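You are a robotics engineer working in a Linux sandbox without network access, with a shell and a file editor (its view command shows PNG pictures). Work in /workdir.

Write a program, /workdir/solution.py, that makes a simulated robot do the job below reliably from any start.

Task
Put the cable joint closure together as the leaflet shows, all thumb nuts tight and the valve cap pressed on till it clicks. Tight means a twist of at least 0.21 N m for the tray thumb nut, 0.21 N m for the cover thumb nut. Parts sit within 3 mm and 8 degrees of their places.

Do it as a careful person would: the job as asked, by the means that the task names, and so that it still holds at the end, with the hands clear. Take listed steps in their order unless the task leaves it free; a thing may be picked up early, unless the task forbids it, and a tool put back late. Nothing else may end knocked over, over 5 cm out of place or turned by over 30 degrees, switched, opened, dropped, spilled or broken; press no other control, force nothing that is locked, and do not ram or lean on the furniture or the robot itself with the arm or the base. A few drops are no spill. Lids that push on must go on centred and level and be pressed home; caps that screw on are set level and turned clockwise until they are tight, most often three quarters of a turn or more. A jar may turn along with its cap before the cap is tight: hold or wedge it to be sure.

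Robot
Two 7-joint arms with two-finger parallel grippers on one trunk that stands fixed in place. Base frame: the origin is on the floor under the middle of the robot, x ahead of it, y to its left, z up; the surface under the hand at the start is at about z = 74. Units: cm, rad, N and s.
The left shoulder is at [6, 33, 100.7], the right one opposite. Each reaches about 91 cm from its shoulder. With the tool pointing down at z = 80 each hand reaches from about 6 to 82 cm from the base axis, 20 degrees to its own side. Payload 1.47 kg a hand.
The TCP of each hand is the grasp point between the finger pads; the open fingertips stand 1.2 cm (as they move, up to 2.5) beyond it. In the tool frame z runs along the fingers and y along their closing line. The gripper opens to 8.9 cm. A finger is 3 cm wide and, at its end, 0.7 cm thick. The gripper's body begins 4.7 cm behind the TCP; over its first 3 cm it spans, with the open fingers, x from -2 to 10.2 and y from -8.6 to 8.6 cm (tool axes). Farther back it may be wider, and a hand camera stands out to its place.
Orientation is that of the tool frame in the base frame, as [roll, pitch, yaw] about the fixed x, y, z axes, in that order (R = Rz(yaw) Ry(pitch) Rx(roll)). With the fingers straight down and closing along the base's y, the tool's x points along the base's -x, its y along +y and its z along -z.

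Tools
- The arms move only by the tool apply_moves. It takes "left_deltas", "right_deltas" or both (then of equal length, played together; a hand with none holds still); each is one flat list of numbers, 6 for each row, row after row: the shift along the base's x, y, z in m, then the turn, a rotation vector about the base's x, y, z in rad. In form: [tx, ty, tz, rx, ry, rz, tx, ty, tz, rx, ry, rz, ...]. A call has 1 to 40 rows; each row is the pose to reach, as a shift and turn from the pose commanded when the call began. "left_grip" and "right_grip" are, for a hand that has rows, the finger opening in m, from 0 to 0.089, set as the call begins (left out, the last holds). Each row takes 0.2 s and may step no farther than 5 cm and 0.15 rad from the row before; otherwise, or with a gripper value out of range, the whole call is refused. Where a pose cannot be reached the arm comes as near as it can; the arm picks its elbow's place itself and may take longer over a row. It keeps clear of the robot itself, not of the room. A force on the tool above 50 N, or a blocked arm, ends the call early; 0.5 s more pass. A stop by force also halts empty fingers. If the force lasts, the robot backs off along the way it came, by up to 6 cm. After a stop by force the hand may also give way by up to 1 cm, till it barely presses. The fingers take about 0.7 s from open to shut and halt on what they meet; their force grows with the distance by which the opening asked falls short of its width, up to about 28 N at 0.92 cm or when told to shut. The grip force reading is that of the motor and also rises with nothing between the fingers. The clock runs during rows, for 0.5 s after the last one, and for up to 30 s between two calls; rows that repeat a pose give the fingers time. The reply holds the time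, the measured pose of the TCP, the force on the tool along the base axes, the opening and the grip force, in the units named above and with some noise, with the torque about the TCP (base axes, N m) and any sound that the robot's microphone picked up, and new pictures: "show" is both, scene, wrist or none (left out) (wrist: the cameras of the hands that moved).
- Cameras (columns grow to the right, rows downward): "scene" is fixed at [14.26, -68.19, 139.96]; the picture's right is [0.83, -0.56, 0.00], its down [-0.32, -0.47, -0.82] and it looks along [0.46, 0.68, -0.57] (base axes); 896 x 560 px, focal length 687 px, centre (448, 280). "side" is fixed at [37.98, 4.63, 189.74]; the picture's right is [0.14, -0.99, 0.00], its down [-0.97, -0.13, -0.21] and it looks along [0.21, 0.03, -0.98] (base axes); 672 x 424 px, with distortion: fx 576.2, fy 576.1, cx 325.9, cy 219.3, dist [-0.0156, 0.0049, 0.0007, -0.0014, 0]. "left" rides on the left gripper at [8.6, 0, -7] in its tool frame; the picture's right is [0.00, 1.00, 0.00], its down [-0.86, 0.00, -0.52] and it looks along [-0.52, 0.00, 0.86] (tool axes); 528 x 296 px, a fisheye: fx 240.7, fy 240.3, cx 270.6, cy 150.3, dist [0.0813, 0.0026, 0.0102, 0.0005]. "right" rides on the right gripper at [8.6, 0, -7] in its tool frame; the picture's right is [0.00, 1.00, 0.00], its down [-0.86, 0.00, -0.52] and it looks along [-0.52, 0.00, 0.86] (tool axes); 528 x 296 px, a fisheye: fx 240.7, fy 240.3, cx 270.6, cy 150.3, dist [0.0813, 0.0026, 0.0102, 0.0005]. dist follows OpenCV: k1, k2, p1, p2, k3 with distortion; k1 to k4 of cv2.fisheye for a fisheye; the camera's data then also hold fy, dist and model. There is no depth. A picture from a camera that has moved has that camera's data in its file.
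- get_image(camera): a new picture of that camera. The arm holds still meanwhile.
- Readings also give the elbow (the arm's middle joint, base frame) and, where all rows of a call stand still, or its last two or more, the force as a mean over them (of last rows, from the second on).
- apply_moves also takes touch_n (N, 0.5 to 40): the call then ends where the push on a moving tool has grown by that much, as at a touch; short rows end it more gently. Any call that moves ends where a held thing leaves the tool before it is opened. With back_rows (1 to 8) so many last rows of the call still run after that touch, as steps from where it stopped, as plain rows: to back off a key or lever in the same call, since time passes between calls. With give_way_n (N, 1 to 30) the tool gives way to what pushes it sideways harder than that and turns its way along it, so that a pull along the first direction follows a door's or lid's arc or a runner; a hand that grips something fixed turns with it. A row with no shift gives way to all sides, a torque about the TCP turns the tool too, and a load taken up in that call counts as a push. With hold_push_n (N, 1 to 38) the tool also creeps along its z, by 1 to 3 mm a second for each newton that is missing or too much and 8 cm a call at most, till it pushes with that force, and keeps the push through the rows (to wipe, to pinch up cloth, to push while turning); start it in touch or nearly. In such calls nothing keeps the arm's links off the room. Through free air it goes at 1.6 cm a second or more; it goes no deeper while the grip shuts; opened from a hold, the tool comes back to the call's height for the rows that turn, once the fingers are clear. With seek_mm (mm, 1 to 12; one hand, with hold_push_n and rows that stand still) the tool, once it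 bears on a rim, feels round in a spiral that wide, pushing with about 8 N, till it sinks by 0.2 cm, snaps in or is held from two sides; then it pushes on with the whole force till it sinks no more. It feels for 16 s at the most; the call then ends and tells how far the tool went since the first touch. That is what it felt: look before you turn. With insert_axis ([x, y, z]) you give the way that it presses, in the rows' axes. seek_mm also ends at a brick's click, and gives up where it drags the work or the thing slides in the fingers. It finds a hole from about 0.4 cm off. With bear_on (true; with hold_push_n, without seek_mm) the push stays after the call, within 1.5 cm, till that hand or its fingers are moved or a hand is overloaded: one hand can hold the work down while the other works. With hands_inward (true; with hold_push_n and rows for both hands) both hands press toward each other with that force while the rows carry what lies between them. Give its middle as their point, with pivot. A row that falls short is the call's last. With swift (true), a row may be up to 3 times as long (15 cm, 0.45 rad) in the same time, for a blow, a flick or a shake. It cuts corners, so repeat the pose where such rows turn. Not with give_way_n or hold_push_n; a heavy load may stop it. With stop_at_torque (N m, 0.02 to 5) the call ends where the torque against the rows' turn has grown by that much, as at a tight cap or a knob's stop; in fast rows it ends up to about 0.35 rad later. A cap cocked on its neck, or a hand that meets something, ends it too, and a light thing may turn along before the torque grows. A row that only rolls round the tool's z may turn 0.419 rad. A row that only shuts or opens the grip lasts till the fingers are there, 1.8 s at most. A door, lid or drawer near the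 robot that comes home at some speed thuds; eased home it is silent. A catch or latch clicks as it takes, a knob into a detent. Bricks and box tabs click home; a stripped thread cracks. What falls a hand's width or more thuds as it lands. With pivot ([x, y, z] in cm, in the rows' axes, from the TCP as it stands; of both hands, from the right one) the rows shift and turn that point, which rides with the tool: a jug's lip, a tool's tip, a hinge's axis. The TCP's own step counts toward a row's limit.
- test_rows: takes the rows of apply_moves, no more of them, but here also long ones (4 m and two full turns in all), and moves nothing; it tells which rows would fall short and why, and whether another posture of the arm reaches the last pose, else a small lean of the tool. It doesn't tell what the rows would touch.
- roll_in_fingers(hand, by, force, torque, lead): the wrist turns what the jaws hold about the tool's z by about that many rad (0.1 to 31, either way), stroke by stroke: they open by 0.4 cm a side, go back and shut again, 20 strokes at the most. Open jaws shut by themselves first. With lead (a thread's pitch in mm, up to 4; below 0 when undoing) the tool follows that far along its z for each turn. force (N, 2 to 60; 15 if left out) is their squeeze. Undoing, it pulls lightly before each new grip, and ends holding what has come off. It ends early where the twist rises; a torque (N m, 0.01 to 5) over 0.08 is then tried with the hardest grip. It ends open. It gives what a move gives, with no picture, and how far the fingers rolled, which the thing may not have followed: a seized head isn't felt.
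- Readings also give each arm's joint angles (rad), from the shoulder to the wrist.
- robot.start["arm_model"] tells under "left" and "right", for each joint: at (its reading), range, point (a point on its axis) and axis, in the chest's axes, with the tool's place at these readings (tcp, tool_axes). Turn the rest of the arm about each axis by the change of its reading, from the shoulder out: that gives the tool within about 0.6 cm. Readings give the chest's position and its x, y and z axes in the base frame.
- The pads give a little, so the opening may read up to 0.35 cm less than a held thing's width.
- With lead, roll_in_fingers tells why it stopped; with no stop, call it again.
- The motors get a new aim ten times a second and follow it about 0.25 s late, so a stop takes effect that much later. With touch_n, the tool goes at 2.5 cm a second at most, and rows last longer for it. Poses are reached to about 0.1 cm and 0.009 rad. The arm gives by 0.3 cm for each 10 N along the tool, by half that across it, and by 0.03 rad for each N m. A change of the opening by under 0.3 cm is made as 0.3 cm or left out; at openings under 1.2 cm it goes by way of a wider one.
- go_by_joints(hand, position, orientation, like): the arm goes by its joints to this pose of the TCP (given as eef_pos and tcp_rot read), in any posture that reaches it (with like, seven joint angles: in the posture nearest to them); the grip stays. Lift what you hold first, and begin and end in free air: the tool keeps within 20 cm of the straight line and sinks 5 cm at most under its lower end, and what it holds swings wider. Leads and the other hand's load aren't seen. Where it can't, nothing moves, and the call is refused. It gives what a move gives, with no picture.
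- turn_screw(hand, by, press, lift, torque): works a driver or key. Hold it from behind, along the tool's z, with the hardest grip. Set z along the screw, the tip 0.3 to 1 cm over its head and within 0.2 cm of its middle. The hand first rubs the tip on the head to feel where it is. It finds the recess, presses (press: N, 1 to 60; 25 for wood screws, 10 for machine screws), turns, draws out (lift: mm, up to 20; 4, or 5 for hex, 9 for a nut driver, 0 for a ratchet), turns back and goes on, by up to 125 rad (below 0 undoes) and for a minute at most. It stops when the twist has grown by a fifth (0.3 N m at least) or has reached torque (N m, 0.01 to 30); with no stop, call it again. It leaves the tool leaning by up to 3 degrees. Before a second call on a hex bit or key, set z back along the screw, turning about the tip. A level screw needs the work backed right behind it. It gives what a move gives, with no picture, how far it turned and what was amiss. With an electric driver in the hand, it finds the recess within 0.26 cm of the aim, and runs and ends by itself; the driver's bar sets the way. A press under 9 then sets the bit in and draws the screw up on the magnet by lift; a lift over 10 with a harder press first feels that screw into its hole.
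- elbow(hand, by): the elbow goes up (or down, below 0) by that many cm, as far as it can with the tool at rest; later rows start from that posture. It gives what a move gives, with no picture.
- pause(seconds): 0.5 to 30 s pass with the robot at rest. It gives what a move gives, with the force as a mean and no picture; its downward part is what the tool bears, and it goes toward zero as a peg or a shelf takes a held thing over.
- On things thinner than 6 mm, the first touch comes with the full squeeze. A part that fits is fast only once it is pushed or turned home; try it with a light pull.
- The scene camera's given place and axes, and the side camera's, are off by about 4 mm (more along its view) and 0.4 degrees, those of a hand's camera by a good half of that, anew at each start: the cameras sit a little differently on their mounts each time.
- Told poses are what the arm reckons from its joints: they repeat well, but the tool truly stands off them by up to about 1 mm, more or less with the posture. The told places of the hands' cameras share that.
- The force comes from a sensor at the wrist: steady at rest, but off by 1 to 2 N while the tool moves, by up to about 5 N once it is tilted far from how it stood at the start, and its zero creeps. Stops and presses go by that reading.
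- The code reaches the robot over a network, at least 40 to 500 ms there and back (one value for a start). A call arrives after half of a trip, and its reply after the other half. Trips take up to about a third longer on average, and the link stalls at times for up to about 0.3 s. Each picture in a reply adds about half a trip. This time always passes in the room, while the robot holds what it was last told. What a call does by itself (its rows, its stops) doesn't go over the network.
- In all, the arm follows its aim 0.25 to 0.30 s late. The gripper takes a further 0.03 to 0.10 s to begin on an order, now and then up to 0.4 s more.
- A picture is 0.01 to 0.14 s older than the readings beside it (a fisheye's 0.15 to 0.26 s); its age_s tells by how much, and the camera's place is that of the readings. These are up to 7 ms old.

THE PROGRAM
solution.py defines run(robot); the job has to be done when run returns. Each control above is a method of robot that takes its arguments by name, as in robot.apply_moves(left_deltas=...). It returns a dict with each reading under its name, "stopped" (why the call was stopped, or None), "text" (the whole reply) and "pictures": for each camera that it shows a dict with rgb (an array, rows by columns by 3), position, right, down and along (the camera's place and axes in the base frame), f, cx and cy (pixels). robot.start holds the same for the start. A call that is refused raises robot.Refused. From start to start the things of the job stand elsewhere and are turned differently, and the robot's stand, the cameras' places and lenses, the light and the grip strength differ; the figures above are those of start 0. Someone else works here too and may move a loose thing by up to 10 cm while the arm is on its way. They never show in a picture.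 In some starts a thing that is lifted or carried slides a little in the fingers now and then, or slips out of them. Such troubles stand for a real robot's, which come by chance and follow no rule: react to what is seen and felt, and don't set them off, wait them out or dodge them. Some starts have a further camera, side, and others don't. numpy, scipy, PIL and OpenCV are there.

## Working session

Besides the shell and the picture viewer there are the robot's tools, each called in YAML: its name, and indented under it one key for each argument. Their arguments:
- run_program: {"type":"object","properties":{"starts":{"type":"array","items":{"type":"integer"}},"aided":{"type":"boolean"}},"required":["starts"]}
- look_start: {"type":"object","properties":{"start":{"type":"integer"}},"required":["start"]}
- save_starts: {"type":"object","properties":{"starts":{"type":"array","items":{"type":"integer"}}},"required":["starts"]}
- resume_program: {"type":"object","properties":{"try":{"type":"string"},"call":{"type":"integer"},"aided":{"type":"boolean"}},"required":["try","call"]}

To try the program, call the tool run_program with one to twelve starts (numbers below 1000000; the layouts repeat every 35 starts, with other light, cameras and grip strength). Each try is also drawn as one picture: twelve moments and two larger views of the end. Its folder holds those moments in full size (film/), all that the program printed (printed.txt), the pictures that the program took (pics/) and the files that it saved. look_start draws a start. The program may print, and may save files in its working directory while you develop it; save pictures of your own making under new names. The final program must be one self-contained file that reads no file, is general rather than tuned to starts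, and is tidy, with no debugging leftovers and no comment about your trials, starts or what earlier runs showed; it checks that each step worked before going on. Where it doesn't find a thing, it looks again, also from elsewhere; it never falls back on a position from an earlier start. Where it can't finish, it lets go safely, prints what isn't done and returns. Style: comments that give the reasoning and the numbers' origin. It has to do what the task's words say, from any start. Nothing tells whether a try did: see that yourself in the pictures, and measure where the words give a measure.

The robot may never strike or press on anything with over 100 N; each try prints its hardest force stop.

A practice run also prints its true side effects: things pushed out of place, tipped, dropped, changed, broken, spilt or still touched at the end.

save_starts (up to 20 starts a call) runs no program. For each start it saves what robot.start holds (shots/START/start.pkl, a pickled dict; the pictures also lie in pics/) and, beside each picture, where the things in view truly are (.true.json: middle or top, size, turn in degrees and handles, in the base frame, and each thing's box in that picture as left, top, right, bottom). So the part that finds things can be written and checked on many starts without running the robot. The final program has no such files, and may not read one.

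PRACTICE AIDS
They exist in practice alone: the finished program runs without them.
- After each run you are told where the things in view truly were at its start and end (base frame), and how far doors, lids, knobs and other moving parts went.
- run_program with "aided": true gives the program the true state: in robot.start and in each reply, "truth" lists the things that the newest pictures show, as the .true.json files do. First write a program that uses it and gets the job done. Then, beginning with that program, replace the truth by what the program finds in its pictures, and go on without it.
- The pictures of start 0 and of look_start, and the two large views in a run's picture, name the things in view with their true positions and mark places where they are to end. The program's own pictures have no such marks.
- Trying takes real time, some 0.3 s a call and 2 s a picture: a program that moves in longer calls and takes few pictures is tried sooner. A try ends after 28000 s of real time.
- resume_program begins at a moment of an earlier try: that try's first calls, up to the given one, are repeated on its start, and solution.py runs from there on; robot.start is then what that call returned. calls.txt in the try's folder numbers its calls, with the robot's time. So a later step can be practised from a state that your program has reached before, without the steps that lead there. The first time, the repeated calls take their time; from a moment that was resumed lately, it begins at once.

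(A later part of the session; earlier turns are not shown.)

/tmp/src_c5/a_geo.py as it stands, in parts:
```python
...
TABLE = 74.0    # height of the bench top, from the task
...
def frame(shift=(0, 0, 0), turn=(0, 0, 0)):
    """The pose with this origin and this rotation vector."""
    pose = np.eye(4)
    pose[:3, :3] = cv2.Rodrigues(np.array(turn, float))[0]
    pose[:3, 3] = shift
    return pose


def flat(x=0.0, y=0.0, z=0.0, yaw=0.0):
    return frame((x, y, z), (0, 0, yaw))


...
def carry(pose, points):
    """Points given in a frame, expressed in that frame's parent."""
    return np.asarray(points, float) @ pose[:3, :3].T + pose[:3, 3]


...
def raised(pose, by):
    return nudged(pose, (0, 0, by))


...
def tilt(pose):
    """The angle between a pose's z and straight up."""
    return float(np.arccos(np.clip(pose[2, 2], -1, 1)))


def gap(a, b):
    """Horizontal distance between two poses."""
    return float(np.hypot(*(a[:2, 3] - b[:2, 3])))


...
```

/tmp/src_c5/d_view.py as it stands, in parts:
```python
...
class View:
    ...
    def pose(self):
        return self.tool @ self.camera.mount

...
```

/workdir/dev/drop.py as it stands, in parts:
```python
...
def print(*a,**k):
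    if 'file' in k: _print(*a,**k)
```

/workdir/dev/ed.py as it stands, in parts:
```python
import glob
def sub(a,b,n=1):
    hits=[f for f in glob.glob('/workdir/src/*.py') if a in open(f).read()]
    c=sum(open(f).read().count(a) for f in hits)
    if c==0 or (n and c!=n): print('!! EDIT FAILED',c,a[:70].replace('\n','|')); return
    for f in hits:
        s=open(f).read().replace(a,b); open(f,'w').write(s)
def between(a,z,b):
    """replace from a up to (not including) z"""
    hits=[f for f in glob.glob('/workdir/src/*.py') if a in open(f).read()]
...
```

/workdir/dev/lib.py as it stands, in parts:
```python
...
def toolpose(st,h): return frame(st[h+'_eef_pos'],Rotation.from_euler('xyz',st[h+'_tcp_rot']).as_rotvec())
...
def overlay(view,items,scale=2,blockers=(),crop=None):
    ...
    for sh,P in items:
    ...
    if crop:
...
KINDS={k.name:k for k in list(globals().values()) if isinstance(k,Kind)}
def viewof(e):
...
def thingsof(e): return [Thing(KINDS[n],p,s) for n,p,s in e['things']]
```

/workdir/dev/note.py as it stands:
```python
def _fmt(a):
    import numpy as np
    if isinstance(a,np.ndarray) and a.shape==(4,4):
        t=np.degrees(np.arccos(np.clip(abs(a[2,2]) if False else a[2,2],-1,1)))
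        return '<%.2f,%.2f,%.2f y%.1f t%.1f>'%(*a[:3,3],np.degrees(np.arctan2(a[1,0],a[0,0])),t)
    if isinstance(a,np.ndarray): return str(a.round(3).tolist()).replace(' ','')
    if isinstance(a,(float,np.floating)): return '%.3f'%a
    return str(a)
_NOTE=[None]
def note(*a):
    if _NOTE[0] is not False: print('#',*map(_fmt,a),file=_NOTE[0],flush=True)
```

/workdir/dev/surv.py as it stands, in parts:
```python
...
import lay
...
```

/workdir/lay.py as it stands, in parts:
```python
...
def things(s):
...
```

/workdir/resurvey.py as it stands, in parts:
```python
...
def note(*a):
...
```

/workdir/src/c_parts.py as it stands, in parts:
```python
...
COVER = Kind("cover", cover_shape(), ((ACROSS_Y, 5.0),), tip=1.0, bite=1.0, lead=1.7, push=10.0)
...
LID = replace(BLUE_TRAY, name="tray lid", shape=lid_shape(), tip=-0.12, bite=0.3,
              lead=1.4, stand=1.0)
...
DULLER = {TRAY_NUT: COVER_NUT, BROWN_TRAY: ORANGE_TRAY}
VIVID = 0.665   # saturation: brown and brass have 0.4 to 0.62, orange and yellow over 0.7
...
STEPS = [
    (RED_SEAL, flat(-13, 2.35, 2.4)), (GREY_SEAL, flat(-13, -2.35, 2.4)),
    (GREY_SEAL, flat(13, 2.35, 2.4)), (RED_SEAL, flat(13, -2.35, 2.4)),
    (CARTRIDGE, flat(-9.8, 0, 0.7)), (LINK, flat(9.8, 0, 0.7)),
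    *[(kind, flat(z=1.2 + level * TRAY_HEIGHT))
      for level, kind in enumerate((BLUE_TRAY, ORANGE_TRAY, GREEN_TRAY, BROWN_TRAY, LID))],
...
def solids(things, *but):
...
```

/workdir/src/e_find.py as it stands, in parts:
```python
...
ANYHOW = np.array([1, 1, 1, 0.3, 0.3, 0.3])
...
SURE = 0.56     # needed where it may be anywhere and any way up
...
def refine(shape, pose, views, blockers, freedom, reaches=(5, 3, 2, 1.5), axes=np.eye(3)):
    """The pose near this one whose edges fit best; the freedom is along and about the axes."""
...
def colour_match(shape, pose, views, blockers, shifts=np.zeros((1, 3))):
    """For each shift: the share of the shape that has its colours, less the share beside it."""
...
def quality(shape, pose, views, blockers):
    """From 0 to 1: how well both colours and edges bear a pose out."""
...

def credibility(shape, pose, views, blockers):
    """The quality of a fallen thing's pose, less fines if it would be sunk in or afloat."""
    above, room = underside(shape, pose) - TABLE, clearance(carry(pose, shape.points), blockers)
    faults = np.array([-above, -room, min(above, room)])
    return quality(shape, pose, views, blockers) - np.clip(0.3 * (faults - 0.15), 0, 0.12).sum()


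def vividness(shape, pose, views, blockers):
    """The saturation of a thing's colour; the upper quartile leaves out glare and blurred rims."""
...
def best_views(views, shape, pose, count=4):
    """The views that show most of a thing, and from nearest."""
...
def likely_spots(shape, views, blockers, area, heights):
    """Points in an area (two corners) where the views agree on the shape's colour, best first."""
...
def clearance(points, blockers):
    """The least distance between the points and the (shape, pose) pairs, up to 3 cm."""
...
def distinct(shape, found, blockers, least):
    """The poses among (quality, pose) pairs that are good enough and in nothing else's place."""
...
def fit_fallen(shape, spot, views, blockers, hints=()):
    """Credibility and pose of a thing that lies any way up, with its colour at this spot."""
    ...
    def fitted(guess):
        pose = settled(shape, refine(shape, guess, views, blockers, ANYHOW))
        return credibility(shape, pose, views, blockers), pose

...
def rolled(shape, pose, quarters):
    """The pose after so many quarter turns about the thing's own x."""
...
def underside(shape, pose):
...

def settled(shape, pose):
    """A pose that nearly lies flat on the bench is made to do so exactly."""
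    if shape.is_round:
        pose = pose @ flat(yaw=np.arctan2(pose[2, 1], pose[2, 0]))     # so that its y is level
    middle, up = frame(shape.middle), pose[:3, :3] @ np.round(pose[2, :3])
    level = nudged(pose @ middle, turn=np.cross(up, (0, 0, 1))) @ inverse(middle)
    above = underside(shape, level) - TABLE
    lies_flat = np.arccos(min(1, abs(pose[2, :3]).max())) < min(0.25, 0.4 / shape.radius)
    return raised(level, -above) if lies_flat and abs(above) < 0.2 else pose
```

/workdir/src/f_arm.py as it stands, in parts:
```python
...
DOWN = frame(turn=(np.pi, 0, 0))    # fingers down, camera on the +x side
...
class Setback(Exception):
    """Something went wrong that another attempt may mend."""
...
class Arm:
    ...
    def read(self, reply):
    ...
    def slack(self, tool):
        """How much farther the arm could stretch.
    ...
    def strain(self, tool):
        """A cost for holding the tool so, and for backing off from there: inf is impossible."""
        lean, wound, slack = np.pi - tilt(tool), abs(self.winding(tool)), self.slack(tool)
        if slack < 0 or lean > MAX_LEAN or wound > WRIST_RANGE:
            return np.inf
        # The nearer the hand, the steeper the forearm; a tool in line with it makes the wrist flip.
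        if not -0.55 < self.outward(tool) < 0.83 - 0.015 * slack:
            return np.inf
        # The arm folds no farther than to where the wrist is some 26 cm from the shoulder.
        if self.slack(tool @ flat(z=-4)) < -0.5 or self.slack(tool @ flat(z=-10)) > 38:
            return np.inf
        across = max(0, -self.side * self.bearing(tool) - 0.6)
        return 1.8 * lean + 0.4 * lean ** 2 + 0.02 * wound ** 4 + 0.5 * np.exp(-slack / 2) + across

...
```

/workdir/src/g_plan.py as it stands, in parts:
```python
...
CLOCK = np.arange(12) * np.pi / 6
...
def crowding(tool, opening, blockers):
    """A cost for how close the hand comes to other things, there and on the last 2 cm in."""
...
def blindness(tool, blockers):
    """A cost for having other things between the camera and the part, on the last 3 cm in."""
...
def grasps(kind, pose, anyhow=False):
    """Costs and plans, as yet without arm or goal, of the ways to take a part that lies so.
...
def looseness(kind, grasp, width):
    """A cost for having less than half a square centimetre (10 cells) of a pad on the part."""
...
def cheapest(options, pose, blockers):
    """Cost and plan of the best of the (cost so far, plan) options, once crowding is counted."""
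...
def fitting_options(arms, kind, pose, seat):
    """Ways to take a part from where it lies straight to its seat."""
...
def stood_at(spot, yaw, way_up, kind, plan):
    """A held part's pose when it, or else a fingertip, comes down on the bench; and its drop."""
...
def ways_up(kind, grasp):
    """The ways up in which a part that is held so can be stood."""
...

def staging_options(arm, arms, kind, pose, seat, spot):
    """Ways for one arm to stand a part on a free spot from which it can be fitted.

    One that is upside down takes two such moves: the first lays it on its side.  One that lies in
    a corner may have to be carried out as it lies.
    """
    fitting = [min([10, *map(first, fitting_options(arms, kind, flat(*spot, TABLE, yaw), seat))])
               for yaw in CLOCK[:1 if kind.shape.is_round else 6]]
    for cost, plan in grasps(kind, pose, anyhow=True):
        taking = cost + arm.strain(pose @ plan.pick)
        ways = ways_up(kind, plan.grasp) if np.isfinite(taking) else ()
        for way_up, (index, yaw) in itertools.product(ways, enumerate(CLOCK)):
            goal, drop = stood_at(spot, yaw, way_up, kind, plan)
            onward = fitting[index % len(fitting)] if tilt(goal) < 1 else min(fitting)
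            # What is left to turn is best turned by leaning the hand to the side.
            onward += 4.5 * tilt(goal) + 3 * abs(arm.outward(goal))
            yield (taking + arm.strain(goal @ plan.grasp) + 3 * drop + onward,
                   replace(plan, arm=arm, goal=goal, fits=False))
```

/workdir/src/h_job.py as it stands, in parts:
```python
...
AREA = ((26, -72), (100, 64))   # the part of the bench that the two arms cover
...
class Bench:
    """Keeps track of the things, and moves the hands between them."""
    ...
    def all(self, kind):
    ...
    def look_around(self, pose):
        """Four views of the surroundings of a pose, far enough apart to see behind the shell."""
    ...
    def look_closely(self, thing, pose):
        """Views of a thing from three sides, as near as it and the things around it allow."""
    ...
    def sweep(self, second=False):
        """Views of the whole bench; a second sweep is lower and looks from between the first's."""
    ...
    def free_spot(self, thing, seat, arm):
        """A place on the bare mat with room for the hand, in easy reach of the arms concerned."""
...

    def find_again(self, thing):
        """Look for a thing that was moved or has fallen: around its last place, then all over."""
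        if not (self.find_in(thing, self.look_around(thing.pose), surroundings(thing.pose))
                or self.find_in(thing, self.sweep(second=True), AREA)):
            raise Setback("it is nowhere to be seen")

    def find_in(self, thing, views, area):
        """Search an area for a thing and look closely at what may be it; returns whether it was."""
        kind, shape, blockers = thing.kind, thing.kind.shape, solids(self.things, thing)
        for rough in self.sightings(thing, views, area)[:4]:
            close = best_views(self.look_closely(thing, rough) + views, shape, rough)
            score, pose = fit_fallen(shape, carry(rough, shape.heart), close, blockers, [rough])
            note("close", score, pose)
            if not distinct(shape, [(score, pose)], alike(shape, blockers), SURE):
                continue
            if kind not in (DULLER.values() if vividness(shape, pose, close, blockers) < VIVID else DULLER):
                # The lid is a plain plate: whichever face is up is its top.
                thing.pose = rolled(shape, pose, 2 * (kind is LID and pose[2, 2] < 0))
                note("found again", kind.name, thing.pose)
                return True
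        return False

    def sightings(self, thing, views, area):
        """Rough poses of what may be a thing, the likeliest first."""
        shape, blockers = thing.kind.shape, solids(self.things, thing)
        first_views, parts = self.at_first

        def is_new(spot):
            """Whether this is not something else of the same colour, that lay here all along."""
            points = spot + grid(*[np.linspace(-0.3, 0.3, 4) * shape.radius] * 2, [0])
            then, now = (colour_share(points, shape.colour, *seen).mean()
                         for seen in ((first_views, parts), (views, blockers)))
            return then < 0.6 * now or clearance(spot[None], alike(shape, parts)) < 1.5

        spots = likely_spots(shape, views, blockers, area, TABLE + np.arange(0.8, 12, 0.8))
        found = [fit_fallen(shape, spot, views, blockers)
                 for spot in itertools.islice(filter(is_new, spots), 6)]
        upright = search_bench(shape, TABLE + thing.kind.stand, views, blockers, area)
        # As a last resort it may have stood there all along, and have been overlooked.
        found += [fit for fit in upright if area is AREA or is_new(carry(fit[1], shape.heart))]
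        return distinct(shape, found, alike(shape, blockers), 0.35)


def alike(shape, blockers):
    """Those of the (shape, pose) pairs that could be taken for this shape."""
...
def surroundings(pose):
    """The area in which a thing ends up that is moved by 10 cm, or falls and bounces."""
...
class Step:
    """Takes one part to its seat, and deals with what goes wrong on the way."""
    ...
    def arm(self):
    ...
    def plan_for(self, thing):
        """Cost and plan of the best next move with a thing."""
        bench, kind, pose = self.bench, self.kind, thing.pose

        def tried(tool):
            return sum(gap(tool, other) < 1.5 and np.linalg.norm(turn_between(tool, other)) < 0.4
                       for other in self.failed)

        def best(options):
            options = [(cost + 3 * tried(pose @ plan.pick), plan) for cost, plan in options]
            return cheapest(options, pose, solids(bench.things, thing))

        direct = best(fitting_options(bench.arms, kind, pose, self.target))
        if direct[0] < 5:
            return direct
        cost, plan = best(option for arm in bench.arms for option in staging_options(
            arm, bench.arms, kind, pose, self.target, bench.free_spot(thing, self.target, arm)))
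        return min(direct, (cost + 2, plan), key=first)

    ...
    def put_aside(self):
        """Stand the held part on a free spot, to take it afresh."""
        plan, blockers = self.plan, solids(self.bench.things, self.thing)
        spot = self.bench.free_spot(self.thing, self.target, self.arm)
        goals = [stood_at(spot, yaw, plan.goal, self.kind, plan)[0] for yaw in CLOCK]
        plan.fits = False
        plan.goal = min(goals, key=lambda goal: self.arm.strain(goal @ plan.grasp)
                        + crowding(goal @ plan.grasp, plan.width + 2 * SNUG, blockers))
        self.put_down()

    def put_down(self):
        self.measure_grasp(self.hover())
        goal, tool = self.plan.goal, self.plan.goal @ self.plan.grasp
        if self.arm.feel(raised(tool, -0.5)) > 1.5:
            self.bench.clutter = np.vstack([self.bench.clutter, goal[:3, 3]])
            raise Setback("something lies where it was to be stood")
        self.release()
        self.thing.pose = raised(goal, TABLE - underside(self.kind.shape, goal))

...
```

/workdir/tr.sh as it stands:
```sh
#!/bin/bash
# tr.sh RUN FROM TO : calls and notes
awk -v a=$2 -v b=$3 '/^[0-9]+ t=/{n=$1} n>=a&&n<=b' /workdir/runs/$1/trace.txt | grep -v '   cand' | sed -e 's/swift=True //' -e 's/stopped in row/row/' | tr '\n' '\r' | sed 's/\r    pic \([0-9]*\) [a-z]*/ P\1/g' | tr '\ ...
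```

```bash
cd /workdir; W=330 python3 dr.py 017_start219 017_start220 017_start224 017_start225; cat /tmp/p0 /tmp/p1 | grep -v '^#' | sort | cut -c1-150 | awk 'NF>2' | head -36; cat /tmp/p0 /tmp/p1 | wc -l
```

```text
== 017_start219
ok blanking seal | DROP@26 <72,14,75.0 t90> stage@35 <68,30,75.0 t90> stage@53 <67,29,74.0 t0>
ok cable seal | DROP@90 <54,17,75.9 t82> stage@99 noclose <54,17,75.8 t81> stage@142 noclose <54,17,75.8 t82> stage@153 <41,5,74.0 t0>
ok cable seal | DROP@192 <80,32,74.0 t0>
ok blanking seal | DROP@222 <53,-4,79.8 t63> stage@232 <40,-4,74.0 t0>
ok cartridge | DROP@268 <69,-12,75.0 t90> stage@277 <40,-4,74.0 t0>
ok earth link | DROP@315 <30,-8,74.7 t90> stage@325 <33,-3,74.0 t0>
== 017_start220
FAILED blue tray | DROP@28 <58,-7,76.8 t48> stage@37 tray the left arm fell shortx13
== 017_start224
FAILED cover it is nowhere to be s | DROP@27
== 017_start225
ok blanking seal | DROP@26 <62,24,74.0 t0> stage@35
ok cable seal | DROP@64 <55,22,79.3 t46> nothome <59,28,75.0 t90> stage@89 <40,4,75.0 t90> stage@105 <42,7,75.0 t90> stage@121 <41,4,74.0 t0>
ok cable seal | DROP@157 <72,12,75.0 t90> stage@166 <39,1,75.0 t90> stage@184 <41,4,75.0 t90> stage@200 <41,4,74.0 t0>
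ok blanking seal | DROP@237 <58,-2,76.2 t55> stage@247 noclose <56,0,78.1 t126> stage@258 the right hand met something <58,-2,75.9 t48> stage@270 noclose <58,-2,76.8 t90> stage@282 the right hand met something <58,-2,76.8 t90> stage@293 <42,-2,75.6 t90> stage@314 <42,-2,74.0 t0>
ok cartridge | DROP@348 <57,19,74.8 t2>
ok earth link | DROP@372 <59,-2,74.8 t1> stage@382 stuck stage@393
30   cabl:71,50,45 ['cable seal']
32  [('tray thumb nut', 99)] cabl:61,57,47 
35
```

```bash
cd /workdir && ./tr.sh 017_start220 36 50 250 | grep -v 'cand\|pic'; echo; ./tr.sh 017_start225 88 100 250 | grep -v 'cand\|pic'
```

```text
36 t=153.6 right=12x[0.01,0.0,-0.01,-0.0,0.0,2.1] -> p=[58.22,-7.23,89.58] F=[0.0,0.3,0.2] Tz=0.01 w=8.89 g=0.0 q=[0.5,0.4,-0.1,1.7,0.0,1.0,-0.0] P25
37 t=156.7 right=12x[-0.01,0.02,0.0,0.0,0.0,2.1] -> p=[58.17,-7.15,89.59] F=[-0.4,0.1,0.2] Tz=0.01 w=8.89 g=0.1 q=[0.3,0.4,0.2,1.7,-0.1,1.0,-2.0] P26
# close 0.751 <57.82,-7.18,76.85 y89.0 t47.9>
# found again blue tray <57.82,-7.18,76.85 y89.0 t47.9>
# PLAN blue tray 0.000 left False 0.700 <57.82,-7.18,76.85 y89.0 t47.9> <55.30,-12.13,80.29 y-91.0 t137.9> <29.58,-8.02,77.88 y-60.0 t120.0> 1.001 <30.00,-2.00,75.35 y120.0 t30.0>
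38 t=167.5 right=11x[-14.18,-42.85,8.41,0.0,-0.0,-2.56] -> p=[43.97,-49.98,97.99] F=[0.1,0.1,0.3] Tz=0.01 w=8.89 g=0.1 q=[-0.2,-0.2,-0.2,2.2,-0.0,1.1,-0.4]
39 t=171.5 left_grip=0.024 left=15x[8.73,-62.09,-7.84,0.26,-0.27,-1.57] -> p=[52.74,-12.08,90.21] F=[0.3,0.0,-0.4] Tz=0.01 w=2.38 g=0.0 q=[0.5,0.5,0.4,1.6,-0.6,0.9,-0.4] P27
# track blue tray 0.679 <57.83,-7.12,76.85 y89.2 t47.9> [0.012,0.058,0.0]
40 t=175.4 touch_n=6 left=5x[2.26,0.01,-6.44,0.0,-0.0,0.0] -> p=[55.0,-12.08,83.73] F=[0.6,0.3,-0.1] Tz=0.0 w=2.38 g=0.0 q=[0.6,0.7,0.3,1.6,-0.6,0.8,-0.4] P28
# track blue tray 0.660 <57.78,-7.16,76.85 y89.1 t47.9> [-0.054,-0.038,0.0]
# track blue tray 0.698 <57.81,-7.13,76.85 y89.1 t47.8> [0.027,0.03,0.001]
41 t=177.6 touch_n=4 left=7x[1.01,-0.03,-3.03,0.0,-0.0,-0.0] -> p=[55.91,-12.13,80.72] F=[0.5,0.1,-0.3] Tz=0.02 w=2.38 g=0.0 q=[0.6,0.7,0.3,1.5,-0.7,0.7,-0.4]
42 t=178.6 left_grip=0.0 left=1x[0.0,0.0,0.0,0.0,0.0,-0.0] -> p=[56.01,-12.17,81.01] F=[-0.3,0.8,3.6] Tz=0.05 w=1.21 g=28.0 q=[0.6,0.7,0.3,1.5,-0.7,0.7,-0.4]
# gripped 0.209 [0.007,-0.066,0.307]
43 t=179.7 left=1x[0.0,0.0,1.2,0.0,0.0,0.0] -> p=[55.95,-12.15,81.78] F=[0.3,-0.2,-0.7] Tz=0.02 w=1.05 g=27.6 q=[0.6,0.7,0.3,1.5,-0.6,0.7,-0.4]
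# load 0.600
44 t=180.9 left=3x[0.06,-0.02,3.23,-0.0,-0.01,-0.0] -> p=[56.01,-12.13,85.06] F=[0.4,0.1,-0.9] Tz=0.01 w=1.05 g=27.6 q=[0.6,0.7,0.3,1.5,-0.6,0.8,-0.4]
# load 0.800
45 t=182.9 left=9x[-26.61,3.96,3.97,0.18,-0.69,0.52] -> p=[32.64,-8.7,89.17] F=[-0.6,-0.6,-0.4] Tz=0.05 w=1.05 g=27.9 q=[1.2,0.4,0.2,1.9,-1.0,1.4,0.8] !! left hand out of reach, approached as far as the arm can: row 6 (row 6: the arm would meet the o
46 t=184.2 left=3x[0.0,0.0,10.83,-0.0,0.0,-0.0] -> p=[32.68,-8.59,99.99] F=[-0.2,-0.4,-1.0] Tz=0.06 w=1.05 g=27.8 q=[1.1,0.2,0.3,1.9,-0.9,1.5,0.6]
47 t=186.1 go_by_joints hand=left position=[31.85, -7.46, 100.0] orientation=[3.14, 0.0, -1.0] like=[1.0, 0.0, 0.0, 1.6, 0.0, 1.5, 0.0] -> p=[31.83,-7.49,100.01] F=[0.1,0.1,-0.3] Tz=-0.01 w=1.05 g=28.0 q=[0.9,0.0,0.1,1.9,-0.0,1.2,0.0]
48 t=188.3 left=12x[-2.43,-0.71,-11.01,0.55,-0.89,-0.04] -> p=[29.87,-8.04,91.11] F=[-0.7,-0.7,-0.6] Tz=0.05 w=1.05 g=28.0 q=[1.2,0.3,0.2,2.0,-0.8,1.4,0.8] !! left hand out of reach, approached as far as the arm can: row 8 (row 8: the arm would meet 
# inhand blue tray 0.012 [0.015,0.049,0.022] 0.004 0.317 0.315 0.429
49 t=189.2 touch_n=4.0 left=31x[-0.48,-0.15,-13.59,0.1,-0.16,-0.0] -> p=[29.86,-8.03,91.1] F=[-0.5,-0.4,-0.5] Tz=0.03 w=1.05 g=28.6 q=[1.2,0.3,0.2,2.0,-0.8,1.4,0.8] !! left hand out of reach, approached as far as the arm can: row 1 (row 1: the arm wo
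# SETBACK blue tray the left arm fell short
50 t=190.3 left=5x[-0.47,-0.16,-2.1,0.1,-0.17,-0.0] -> p=[29.86,-8.03,91.1] F=[-0.6,-0.5,-0.6] Tz=0.04 w=1.05 g=27.7 q=[1.2,0.3,0.2,2.0,-0.8,1.4,0.8] !! left hand out of reach, approached as far as the arm can: row 2 (row 2: the arm would meet the ot
# inhand blue tray 0.002 [-0.001,0.045,0.029] 0.003 0.339 0.345 0.415

88 t=371.3 left=12x[-0.02,0.01,-0.02,-0.0,0.0,2.1] -> p=[58.95,26.42,83.11] F=[0.2,0.3,0.1] Tz=-0.02 w=8.88 g=0.0 q=[0.2,0.4,-0.1,2.0,0.1,0.8,-0.1] P52
89 t=374.4 left=11x[-0.0,-0.01,0.01,0.0,0.0,2.1] -> p=[58.91,26.35,83.19] F=[0.0,0.4,0.2] Tz=-0.02 w=8.88 g=0.1 q=[0.5,0.4,-0.4,2.0,0.2,0.8,2.0] P53
# close 0.729 <59.26,27.94,75.00 y122.3 t90.0>
# found again cable seal <59.26,27.94,75.00 y122.3 t90.0>
# PLAN cable seal 0.000 left False 0.700 <59.26,27.94,75.00 y122.3 t90.0> <58.62,25.79,76.88 y73.5 t165.0> <41.62,5.95,76.88 y-120.0 t165.0> 3.150 <40.50,4.00,75.00 y-6.0 t90.0>
90 t=384.6 left_grip=0.0455 left=8x[0.43,1.89,3.38,-0.27,-0.02,-0.68] -> p=[59.33,28.25,86.55] F=[0.4,1.6,0.2] Tz=-0.01 w=4.56 g=0.0 q=[0.2,0.4,-0.2,1.8,0.4,1.0,1.0] P54
# track cable seal 0.719 <59.25,27.91,75.00 y121.6 t90.0> [-0.012,-0.029,0.0]
91 t=388.8 touch_n=6 left=5x[-0.52,-1.71,-6.57,0.0,-0.0,-0.01] -> p=[58.83,26.53,79.97] F=[-0.1,1.3,0.1] Tz=0.01 w=4.56 g=0.1 q=[0.3,0.5,-0.2,1.9,0.5,0.9,1.0] P55
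# track cable seal 0.684 <59.27,27.90,75.00 y121.7 t90.0> [0.017,-0.009,0.0]
# track cable seal 0.728 <59.26,27.90,74.99 y48.0 t90.0> [-0.006,-0.008,-0.015]
92 t=391.5 touch_n=4 left=8x[-0.23,-0.8,-3.11,0.0,0.0,0.0] -> p=[58.57,25.74,76.86] F=[-0.5,1.5,-0.2] Tz=0.02 w=4.56 g=0.1 q=[0.3,0.5,-0.2,1.9,0.5,0.8,1.0]
93 t=392.9 left_grip=0.0 left=1x[0.0,0.0,0.0,0.0,-0.0,-0.0] -> p=[58.63,25.77,76.9] F=[0.4,1.1,0.2] Tz=-0.02 w=3.19 g=25.8 q=[0.3,0.5,-0.2,1.9,0.5,0.8,1.0]
# gripped 0.040 [0.03,0.022,0.033]
94 t=394.3 left=3x[0.0,0.0,4.0,0.0,-0.0,-0.0] -> p=[58.64,25.81,80.89] F=[-0.7,2.4,-0.8] Tz=0.01 w=3.19 g=26.2 q=[0.3,0.5,-0.2,1.9,0.5,0.9,1.0]
# load 0.900
95 t=398.7 left=18x[-17.01,-19.85,8.12,-0.0,-0.0,2.92] -> p=[41.62,5.89,88.97] F=[0.1,-1.2,0.5] Tz=0.0 w=3.19 g=26.1 q=[0.6,0.1,0.2,2.2,-0.3,1.0,-1.1] P56
# inhand cable seal 0.122 [0.348,0.009,-0.52] 0.089 0.263 0.464 0.582
96 t=405.5 touch_n=4.0 left=28x[0.03,0.07,-12.56,-0.0,-0.0,-0.0] -> p=[41.63,5.97,76.92] F=[0.3,-1.1,0.8] Tz=0.02 w=3.19 g=25.1 q=[0.6,0.3,0.1,2.3,-0.5,0.7,-0.9] !! row 28 (left hand): touch
97 t=406.7 left_grip=0.0375 left=1x[0.0,0.0,0.0,-0.0,0.0,0.0] -> p=[41.65,5.95,76.89] F=[-0.1,-1.1,0.4] Tz=0.0 w=3.72 g=0.0 q=[0.6,0.3,0.1,2.3,-0.5,0.7,-0.9]
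98 t=408.6 left=5x[-0.95,-1.55,6.76,-0.0,0.0,-0.0] -> p=[40.62,4.37,83.71] F=[-0.2,-1.1,0.5] Tz=0.0 w=3.72 g=0.0 q=[0.6,0.2,0.2,2.2,-0.4,0.8,-1.0] P57
99 t=412.1 left_grip=0.089 left=13x[-12.17,-0.57,9.38,-0.75,-0.42,1.99] -> p=[28.52,3.82,93.07] F=[-0.3,-0.2,0.0] Tz=0.0 w=8.88 g=0.0 q=[0.5,-0.5,0.6,2.7,-0.2,0.7,1.2] P58
100 t=414.7 left_grip=0.089 left=8x[12.99,-13.0,-0.0,0.0,-0.0,0.0] -> p=[41.53,-9.15,92.98] F=[-0.1,-0.3,0.3] Tz=0.01 w=8.88 g=0.1 q=[0.3,0.2,0.7,2.0,-0.7,0.8,1.5] P59
```

```bash
cd /workdir && cat >> dev/lib.py <<'EOF'
def entries(r,*idx):
    out={}
    with open(glob.glob(f'/workdir/runs/{r}')[0]+'/log.pks','rb') as f:
        for i in range(max(idx)+1):
            e=pickle.load(f)
            if i in idx: out[i]=e
    return [out[i] for i in idx]
EOF
cat > replan.py <<'EOF'
# replan.py RUN PIC : planner options in the state of that picture (the far look after a PLAN)
exec(open('/workdir/dev/lib.py').read()); exec(open('/workdir/dev/surv.py').read())
_NOTE[0]=False
for e in entries(sys.argv[1],*map(int,sys.argv[2:])):
    b=Bench(R); b.things=thingsof(e); b.clutter=e['clutter'].astype(float); k=KINDS[e['kind']]; T=toolpose(e['state'],e['cam'])@flat(z=10)
    t=min([t for t in b.all(k) if t.seat is None],key=lambda t:gap(t.pose,T)); seat=[s for kk,s in STEPS if kk is k][0]; st=Step(b,k,seat); bl=solids(b.things,t)
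    print(k.name,_fmt(t.pose),'axis',t.pose[:3,2])
    t0=time.time()
    for a in b.arms:
        spot=b.free_spot(t,st.target,a); O=[o for o in staging_options(a,b.arms,k,t.pose,st.target,spot) if np.isfinite(o[0])]
        for cls in (0,1,2):
            oo=[o for o in O if round(tilt(o[1].goal)/1.57)==cls]
            if not oo: continue
            c,p=cheapest(oo,t.pose,bl)
            if p is None: print(' ',a.hand,spot,cls,len(oo),'least %.1f'%min(map(first,oo)),'blocked'); continue
            print(' ',a.hand,spot,cls,len(oo),'least %.1f total %.1f'%(min(map(first,oo)),c),'w%.1f'%p.width,'loose %.1f crowd %.1f %.1f blind %.0f'%(looseness(k,p.grasp,p.width),crowding(t.pose@p.pick,p.width+2*p.air,bl),crowding(p.goal@p.grasp,p.width+.6,bl),blindness(t.pose@p.pick,bl)),_fmt(t.pose@p.pick),_fmt(p.goal@p.grasp))
    print('  %.0fs'%(time.time()-t0))
EOF
./tr.sh 017_start225 104 125 200 | grep -A1 PLAN | cut -c1-210 | sed 's/t=.*\] P/P/'; ./tr.sh 017_start225 160 205 300 | grep -A2 PLAN | grep -o 'P[0-9]*$' | tr '\n' ' '; ./tr.sh 017_start219 35 38 300 | grep -o 'P[0-9]*$' | tr '\n' ' '
```

```text
# PLAN cable seal 0.000 left False 0.700 <40.48,3.90,75.00 y-124.1 t90.0> <41.67,5.98,76.58 y-119.8 t180.0> <41.70,6.08,76.58 y-120.0 t180.0> 3.150 <40.50,4.00,75.00 y55.4 t90.0>
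106 P65
--
# PLAN cable seal 0.000 left False 0.700 <42.20,6.86,75.00 y133.1 t90.0> <40.81,4.49,77.00 y-120.5 t150.0> <38.77,3.00,76.75 y30.0 t120.0> 3.150 <40.50,4.00,74.00 y30.0 t0.0>
122 P76
P100 P111 P122 P26 P27 P28 
```

```bash
cd /workdir && OMP_NUM_THREADS=1 python3 replan.py 017_start225 54 65 2>&1 | cut -c1-220 | head -30; OMP_NUM_THREADS=1 python3 replan.py 017_start219 27 2>&1 | cut -c1-220 | head
```

```text
cable seal <59.26,27.94,75.00 y122.3 t90.0> axis [-0.284 -0.959 -0.   ]
  left [40.5  4. ] 0 202 least 4.1 total 23.5 w3.1 loose 0.0 crowd 19.3 0.0 blind 0 <58.32,24.76,76.65 y73.5 t120.0> <40.50,2.35,77.32 y-90.0 t150.0>
  left [40.5  4. ] 1 901 least 8.4 total 10.4 w3.1 loose 0.0 crowd 1.0 0.0 blind 0 <58.62,25.79,76.88 y73.5 t165.0> <41.62,5.95,76.88 y-120.0 t165.0>
  left [40.5  4. ] 2 170 least 21.4 total 23.6 w3.1 loose 0.0 crowd 1.4 0.0 blind 0 <58.68,25.97,77.00 y73.5 t150.0> <38.77,3.00,76.59 y30.0 t120.0>
  right [40.5  4. ] 0 112 least 4.5 total 25.8 w3.1 loose 0.0 crowd 17.9 0.0 blind 2 <58.48,25.31,77.00 y-106.5 t150.0> <38.77,5.00,76.75 y-30.0 t120.0>
  right [40.5  4. ] 1 254 least 11.1 total 29.1 w3.1 loose 0.0 crowd 17.9 0.0 blind 0 <58.48,25.31,77.00 y73.5 t150.0> <38.12,5.37,77.00 y-30.0 t150.0>
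  4s
cable seal <40.48,3.90,75.00 y-124.1 t90.0> axis [ 0.498  0.867 -0.   ]
  left [40.5  4. ] 0 152 least 4.2 total 15.9 w3.1 loose 0.0 crowd 10.5 0.0 blind 0 <41.84,6.28,77.60 y60.2 t150.0> <38.25,2.70,76.75 y30.0 t120.0>
  left [40.5  4. ] 1 824 least 8.5 total 8.5 w3.1 loose 0.0 crowd 0.0 0.0 blind 0 <41.67,5.98,76.58 y-119.8 t180.0> <41.70,6.08,76.58 y-120.0 t180.0>
  left [40.5  4. ] 2 202 least 21.5 total 21.6 w3.1 loose 0.0 crowd 0.0 0.0 blind 0 <41.22,5.19,76.65 y60.2 t120.0> <40.50,2.35,76.94 y-90.0 t150.0>
  right [40.5  4. ] 0 20 least 4.6 total 10.9 w3.1 loose 0.0 crowd 0.9 0.0 blind 0 <41.37,6.50,77.62 y60.2 t144.6> <38.15,5.32,76.74 y-30.0 t120.0>
  right [40.5  4. ] 1 1200 least 8.8 total 9.0 w3.1 loose 0.0 crowd 0.0 0.0 blind 0 <41.67,5.98,76.58 y60.2 t180.0> <38.42,5.20,76.58 y150.0 t180.0>
  right [40.5  4. ] 2 4 least 27.6 blocked
  2s
blanking seal <71.54,13.76,75.00 y51.4 t90.0> axis [ 0.969 -0.248  0.   ]
  left [67.5 29.5] 1 729 least 8.1 total 8.5 w3.4 loose 0.0 crowd 0.0 0.0 blind 0 <73.18,13.34,76.56 y-104.3 t180.0> <67.50,31.19,76.56 y0.0 t180.0>
  left [67.5 29.5] 2 20 least 22.0 blocked
  right [40.5  5.5] 1 248 least 13.6 total 15.6 w3.4 loose 0.0 crowd 0.8 0.0 blind 0 <73.03,12.77,76.91 y75.7 t135.0> <38.81,6.09,76.91 y-90.0 t135.0>
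  right [40.5  5.5] 2 74 least 21.8 total 36.9 w3.1 loose 0.0 crowd 15.0 0.0 blind 0 <72.98,13.39,76.65 y-14.3 t120.0> <40.50,7.15,76.94 y90.0 t150.0>
  1s
```

```bash
cd /workdir && cat > /tmp/e7.py <<'EOF'
exec(open('/workdir/dev/ed.py').read())
between('def staging_options(','','''def righting_cost(arms, spot, yaw, blockers):
    """How hard it is to get at a part that lies on this spot, with its foot pointing this way."""
    tool = flat(*spot, TABLE + 1.8, yaw) @ frame(turn=(0, -np.pi / 4, 0)) @ DOWN @ flat(z=-2)
    return min(7, min(arm.strain(tool) for arm in arms) + crowding(tool, 4, blockers))


def staging_options(arm, arms, kind, pose, seat, spot, blockers):
    """Ways for one arm to stand a part on a free spot from which it can be fitted.

    One that is upside down takes two such moves: the first lays it on its side.  One that lies in
    a corner may have to be carried out as it lies.
    """
    fitting = [min([10, *map(first, fitting_options(arms, kind, flat(*spot, TABLE, yaw), seat))])
               for yaw in CLOCK[:1 if kind.shape.is_round else 6]]
    righting = [min(fitting) + righting_cost(arms, spot, yaw, blockers) for yaw in CLOCK]
    for cost, plan in grasps(kind, pose, anyhow=True):
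        taking = cost + arm.strain(pose @ plan.pick)
        ways = ways_up(kind, plan.grasp) if np.isfinite(taking) else ()
        for way_up, (index, yaw) in itertools.product(ways, enumerate(CLOCK)):
            goal, drop = stood_at(spot, yaw, way_up, kind, plan)
            foot = round(np.arctan2(-goal[1, 2], -goal[0, 2]) / CLOCK[1])
            onward = righting[foot] if tilt(goal) > 1 else fitting[index % len(fitting)]
            yield (taking + arm.strain(goal @ plan.grasp) + 3 * drop + onward + 3.5 * tilt(goal),
                   replace(plan, arm=arm, goal=goal, fits=False))


''')
sub('''        bench, kind, pose = self.bench, self.kind, thing.pose
''','''        bench, kind, pose, seat = self.bench, self.kind, thing.pose, self.target
        blockers = solids(bench.things, thing)
''')
sub("return cheapest(options, pose, solids(bench.things, thing))","return cheapest(options, pose, blockers)")
sub("direct = best(fitting_options(bench.arms, kind, pose, self.target))","direct = best(fitting_options(bench.arms, kind, pose, seat))")
sub("arm, bench.arms, kind, pose, self.target, bench.free_spot(thing, self.target, arm)))","arm, bench.arms, kind, pose, seat, bench.free_spot(thing, seat, arm), blockers))")
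sub('''        # The arm folds no farther than to where the wrist is some 26 cm from the shoulder.
        if self.slack(tool @ flat(z=-4)) < -0.5 or self.slack(tool @ flat(z=-10)) > 38:
            return np.inf
''','''        # The wrist gets no nearer than 26 cm to its shoulder, and has to stay ahead of the other.
        if (self.slack(tool @ flat(z=-4)) < -0.5 or self.slack(tool @ flat(z=-10)) > 38
                or carry(tool, (0, 0, -35))[0] < 20):
            return np.inf
''')
sub('''        plan, blockers = self.plan, solids(self.bench.things, self.thing)
        spot = self.bench.free_spot(self.thing, self.target, self.arm)
''','''        bench, plan, blockers = self.bench, self.plan, solids(self.bench.things, self.thing)
        if not plan.fits:
            bench.clutter = np.vstack([bench.clutter, plan.goal[:3, 3]])    # that spot was no good
        spot = bench.free_spot(self.thing, self.target, self.arm)
''')
sub('''            self.bench.clutter = np.vstack([self.bench.clutter, goal[:3, 3]])
''','')
EOF
python3 /tmp/e7.py; sed -i 's/st.target,spot) if/st.target,spot,bl) if/' replan.py; OMP_NUM_THREADS=1 python3 replan.py 017_start225 65 2>&1 | cut -c1-220 | head; ./tr.sh 017_start224 27 60 120 | grep '^#' | head -24; grep -h 'cand dark' runs/017_start224/trace.txt | tail -22 | head -11 | cut -c1-100
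```

```text
cable seal <40.48,3.90,75.00 y-124.1 t90.0> axis [ 0.498  0.867 -0.   ]
  left [40.5  4. ] 0 136 least 4.2 total 16.1 w3.1 loose 0.0 crowd 10.5 0.0 blind 0 <41.84,6.28,77.60 y60.2 t150.0> <39.20,1.75,76.75 y60.0 t120.0>
  left [40.5  4. ] 1 759 least 8.5 total 8.5 w3.1 loose 0.0 crowd 0.0 0.0 blind 0 <41.67,5.98,76.58 y-119.8 t180.0> <39.30,6.08,76.58 y-60.0 t180.0>
  left [40.5  4. ] 2 142 least 20.6 total 20.9 w3.1 loose 0.0 crowd 0.0 0.0 blind 0 <41.22,5.19,76.65 y60.2 t120.0> <40.50,5.65,76.94 y90.0 t150.0>
  right [40.5  4. ] 0 15 least 4.6 total 11.0 w3.1 loose 0.0 crowd 0.9 0.0 blind 0 <41.37,6.50,77.62 y60.2 t144.6> <39.12,6.32,76.74 y-60.0 t120.0>
  right [40.5  4. ] 1 994 least 8.8 total 8.8 w3.1 loose 0.0 crowd 0.0 0.0 blind 0 <41.67,5.98,76.58 y60.2 t180.0> <39.30,6.08,76.58 y120.0 t180.0>
  right [40.5  4. ] 2 3 least 26.5 blocked
  2s
# SETBACK DROP <61.04,-1.10,85.75 y-89.8 t2.8>
# SETBACK cover it slipped out of the fingers
# SETBACK RESULT FAILED cover it is nowhere to be seen
# END 193.100 281.657
#    cand dark 0.734 <61.23,1.23,74.00 y-90.1 t0.0> 3.000
#    cand dark 0.418 <60.89,-4.21,74.00 y-90.2 t0.0> 3.000
#    cand dark 0.346 <98.00,-10.33,74.00 y13.0 t0.0> 3.000
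#    cand dark 0.280 <59.76,35.15,74.00 y-9.7 t0.0> 3.000
#    cand dark 0.258 <81.95,-78.98,74.00 y-78.8 t0.0> 3.000
#    cand dark 0.842 <60.01,36.05,74.00 y-5.8 t0.0> 3.000
#    cand dark 0.810 <59.99,36.04,74.00 y-5.7 t0.0> 3.000
#    cand dark 0.423 <93.36,-6.14,74.00 y78.9 t0.0> 3.000
#    cand dark 0.291 <63.88,4.64,74.00 y-90.7 t0.0> -0.241
#    cand dark 0.281 <85.87,-77.69,74.00 y-57.3 t0.0> 3.000
#    cand dark 0.452 <59.94,-3.21,74.00 y-90.5 t0.0> -0.244
```

```bash
cd /workdir && ./tr.sh 017_start219 99 158 175 | grep -v 'cand\|pic\|swift' | grep -E '^#|touch|grip=0.0 ' | sed 's/ q=\[.*\]//' | head -50
```

```text
# close 0.707 <53.75,17.28,75.86 y-56.5 t81.7>
# found again cable seal <53.75,17.28,75.86 y-56.5 t81.7>
# PLAN cable seal 0.000 left False 0.300 <53.75,17.28,75.86 y-56.5 t81.7> <54.65,15.52,78.79 y-62.1 t156.7> <41.69,7.56,77.61 y60.0 t165.0> 3.150 <40.50,5.50,75.00 y-142.4 t90
# track cable seal 0.802 <53.79,17.34,75.86 y-57.4 t81.7> [0.045,0.058,0.0]
101 t=438.8 touch_n=6 left=5x[-0.7,-3.25,-5.9,0.0,0.0,-0.02] -> p=[55.51,17.32,81.51] F=[0.4,0.0,-0.2] Tz=-0.03 w=3.71 g=0.0 P63
# track cable seal 0.659 <53.77,17.34,75.86 y-57.0 t81.7> [-0.018,0.004,0.0]
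# track cable seal 0.752 <53.78,17.34,75.86 y-57.3 t81.6> [0.009,-0.002,-0.002]
102 t=440.9 touch_n=4 left=8x[-0.37,-1.53,-2.79,0.0,0.0,0.0] -> p=[55.32,16.44,79.81] F=[0.2,0.0,-0.2] Tz=-0.03 w=3.71 g=0.0 !! row 7 (left h
# SETBACK cable seal the fingers did not close on it
# close 0.526 <56.28,16.75,77.27 y-59.7 t91.8>
# close 0.297 <60.09,-2.80,78.73 y151.4 t66.6>
# close 0.646 <53.76,17.29,75.83 y-67.5 t81.2>
# found again cable seal <53.76,17.29,75.83 y-67.5 t81.2>
# PLAN cable seal 0.000 left False 0.300 <53.76,17.29,75.83 y-67.5 t81.2> <54.71,15.58,78.78 y118.1 t156.2> <41.69,7.57,77.61 y-120.0 t165.0> 3.150 <40.50,5.50,75.00 y8.3 t90.
# track cable seal 0.667 <53.81,17.41,75.83 y-68.4 t81.2> [0.05,0.114,0.0]
144 t=621.1 touch_n=6 left=5x[-0.86,-3.31,-5.82,0.0,-0.0,-0.02] -> p=[55.65,17.45,81.46] F=[0.1,0.3,0.0] Tz=0.0 w=3.77 g=0.1 P94
# track cable seal 0.512 <53.83,17.37,75.83 y-69.6 t81.2> [0.019,-0.034,0.0]
# track cable seal 0.601 <53.82,17.43,75.85 y-68.7 t81.2> [-0.008,0.051,0.024]
145 t=623.1 touch_n=4 left=7x[-0.44,-1.57,-2.73,0.0,-0.0,-0.01] -> p=[55.48,16.67,79.87] F=[0.9,0.6,0.9] Tz=-0.05 w=3.77 g=0.1 !! row 6 (left 
# SETBACK cable seal the fingers did not close on it
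# close 0.672 <53.72,17.30,75.82 y-61.1 t81.5>
# found again cable seal <53.72,17.30,75.82 y-61.1 t81.5>
# PLAN cable seal 0.000 right False 0.300 <53.72,17.30,75.82 y-61.1 t81.5> <55.08,14.68,78.74 y117.8 t128.5> <40.50,7.96,77.36 y90.0 t150.0> 3.150 <40.50,5.50,74.00 y-90.0 t0.
# track cable seal 0.786 <53.72,17.30,75.82 y-61.4 t81.5> [-0.001,-0.001,0.0]
156 t=698.0 touch_n=6 right=5x[-2.46,4.72,-4.25,-0.0,-0.0,-0.01] -> p=[56.24,12.42,80.77] F=[0.1,0.5,-0.3] Tz=0.04 w=3.71 g=0.1 P103
# track cable seal 0.769 <53.72,17.31,75.82 y-61.4 t81.5> [-0.0,0.003,0.0]
# track cable seal 0.808 <53.72,17.31,75.79 y-61.4 t81.5> [-0.005,0.005,-0.027]
157 t=700.6 touch_n=4 right=8x[-1.15,2.25,-2.03,-0.0,-0.0,-0.0] -> p=[55.21,14.53,78.93] F=[0.6,0.7,-0.5] Tz=0.04 w=3.71 g=0.0 !! row 8 (righ
158 t=701.7 right_grip=0.0 right=1x[0.0,0.0,0.0,-0.0,-0.0,0.0] -> p=[55.1,14.51,78.94] F=[0.2,0.4,-0.4] Tz=0.04 w=3.2 g=28.1
# gripped 0.050 [0.036,-0.169,0.223]
```

```bash
cd /workdir && cat > /tmp/e8.py <<'EOF'
exec(open('/workdir/dev/ed.py').read())
sub('''        pose = settled(shape, refine(shape, guess, views, blockers, ANYHOW))
''','''        if shape.radius > 5:    # a few degrees move its ends by many pixels
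            guess = refine(shape, guess, views, blockers, ANYHOW, (16, 12, 8))
        pose = settled(shape, refine(shape, guess, views, blockers, ANYHOW))
''')
sub('''def settled(shape, pose):''','''def landed(shape, pose, blockers):
    """Where a thing first meets something if it falls straight down from this pose."""
    while underside(shape, pose) > TABLE + 0.2 < TABLE + clearance(carry(pose, shape.points), blockers):
        pose = raised(pose, -0.2)
    return pose


def settled(shape, pose):''')
sub('''    while underside(shape, pose) > TABLE + 0.2 < TABLE + clearance(carry(pose, shape.points), blockers):
''','''    while min(footing(shape, pose, blockers)) > 0.2:
''')
sub('''    above, room = underside(shape, pose) - TABLE, clearance(carry(pose, shape.points), blockers)
''','''    above, room = footing(shape, pose, blockers)
''')
sub('''def credibility(''','''def footing(shape, pose, blockers):
    """How far a thing is above the bench, and how far from other things."""
    return underside(shape, pose) - TABLE, clearance(carry(pose, shape.points), blockers)


def credibility(''')
between('    def find_again(self, thing):','    def sightings(','''    def find_again(self, thing):
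        """Look for a thing that was moved or has fallen: at its last place, around it, all over."""
        last = landed(thing.kind.shape, thing.pose, solids(self.things, thing))
        if not (self.find_at(thing, last, [])
                or self.find_in(thing, self.look_around(last), surroundings(last))
                or self.find_in(thing, self.sweep(second=True), AREA)):
            raise Setback("it is nowhere to be seen")

    def find_in(self, thing, views, area):
        return any(self.find_at(thing, rough, views)
                   for rough in self.sightings(thing, views, area)[:4])

    def find_at(self, thing, rough, views):
        """Look closely at what may be a thing; returns whether it was."""
        kind, shape, blockers = thing.kind, thing.kind.shape, solids(self.things, thing)
        close = best_views(self.look_closely(thing, rough) + views, shape, rough)
        score, pose = fit_fallen(shape, carry(rough, shape.heart), close, blockers, [rough])
        note("close", score, pose)
        if not distinct(shape, [(score, pose)], alike(shape, blockers), SURE):
            return False
        if kind in (DULLER.values() if vividness(shape, pose, close, blockers) < VIVID else DULLER):
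            return False
        # The lid is a plain plate: whichever face is up is its top.
        thing.pose = rolled(shape, pose, 2 * (kind is LID and pose[2, 2] < 0))
        note("found again", kind.name, thing.pose)
        return True

''')
EOF
python3 /tmp/e8.py; ./tr.sh 017_start224 27 34 400 | grep -o 'P[0-9]*$' | tr '\n' ' '
cat > /tmp/t3.py <<'EOF'
exec(open('/workdir/dev/lib.py').read())
_NOTE[0]=False
E=entries('017_start224',21,22,23,24); V=[viewof(e) for e in E]; S=thingsof(E[-1]); t=[t for t in S if t.kind is COVER][0]; bl=solids(S,t); sh=COVER.shape
L=landed(sh,t.pose,bl); print(_fmt(t.pose),_fmt(L))
T=refine(sh,flat(61,-1.1,81.5,np.radians(-91)),V,bl,ANYHOW); print(_fmt(T),quality(sh,T,V,bl),colour_match(sh,T,V,bl),footing(sh,T,bl))
t0=time.time(); s,P=fit_fallen(sh,carry(L,sh.heart),V,bl,[L]); print(s,_fmt(P),time.time()-t0)
s,P=fit_fallen(sh,carry(L,sh.heart),V,bl); print(s,_fmt(P))
print([s.round(0) for s in itertools.islice(likely_spots(sh,V,bl,surroundings(L),TABLE+np.arange(.8,12,.8)),5)])
cv2.imwrite('/tmp/o.png',np.vstack([np.hstack([overlay(v,[(sh,T)],1,bl) for v in V[i:i+2]]) for i in(0,2)]))
EOF
OMP_NUM_THREADS=1 python3 /tmp/t3.py 2>&1 | tail | cut -c1-200
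```

```text
P21 P22 P23 P24 <61.05,-1.09,85.75 y-89.8 t2.8> <61.05,-1.09,80.75 y-89.8 t2.8>
<61.06,-1.06,81.53 y-90.6 t0.1> 0.7632122100659045 [0.879] (np.float64(7.500080684845884), np.float64(0.8399201001870192))
0.8610524772826263 <61.06,-1.06,82.25 y-90.6 t179.9> 7.871885776519775
0.8610524772826263 <61.06,-1.06,82.25 y-90.6 t179.9>
[array([61., -1., 81.]), array([ 61., -22.,  76.]), array([61., 15., 77.])]
```

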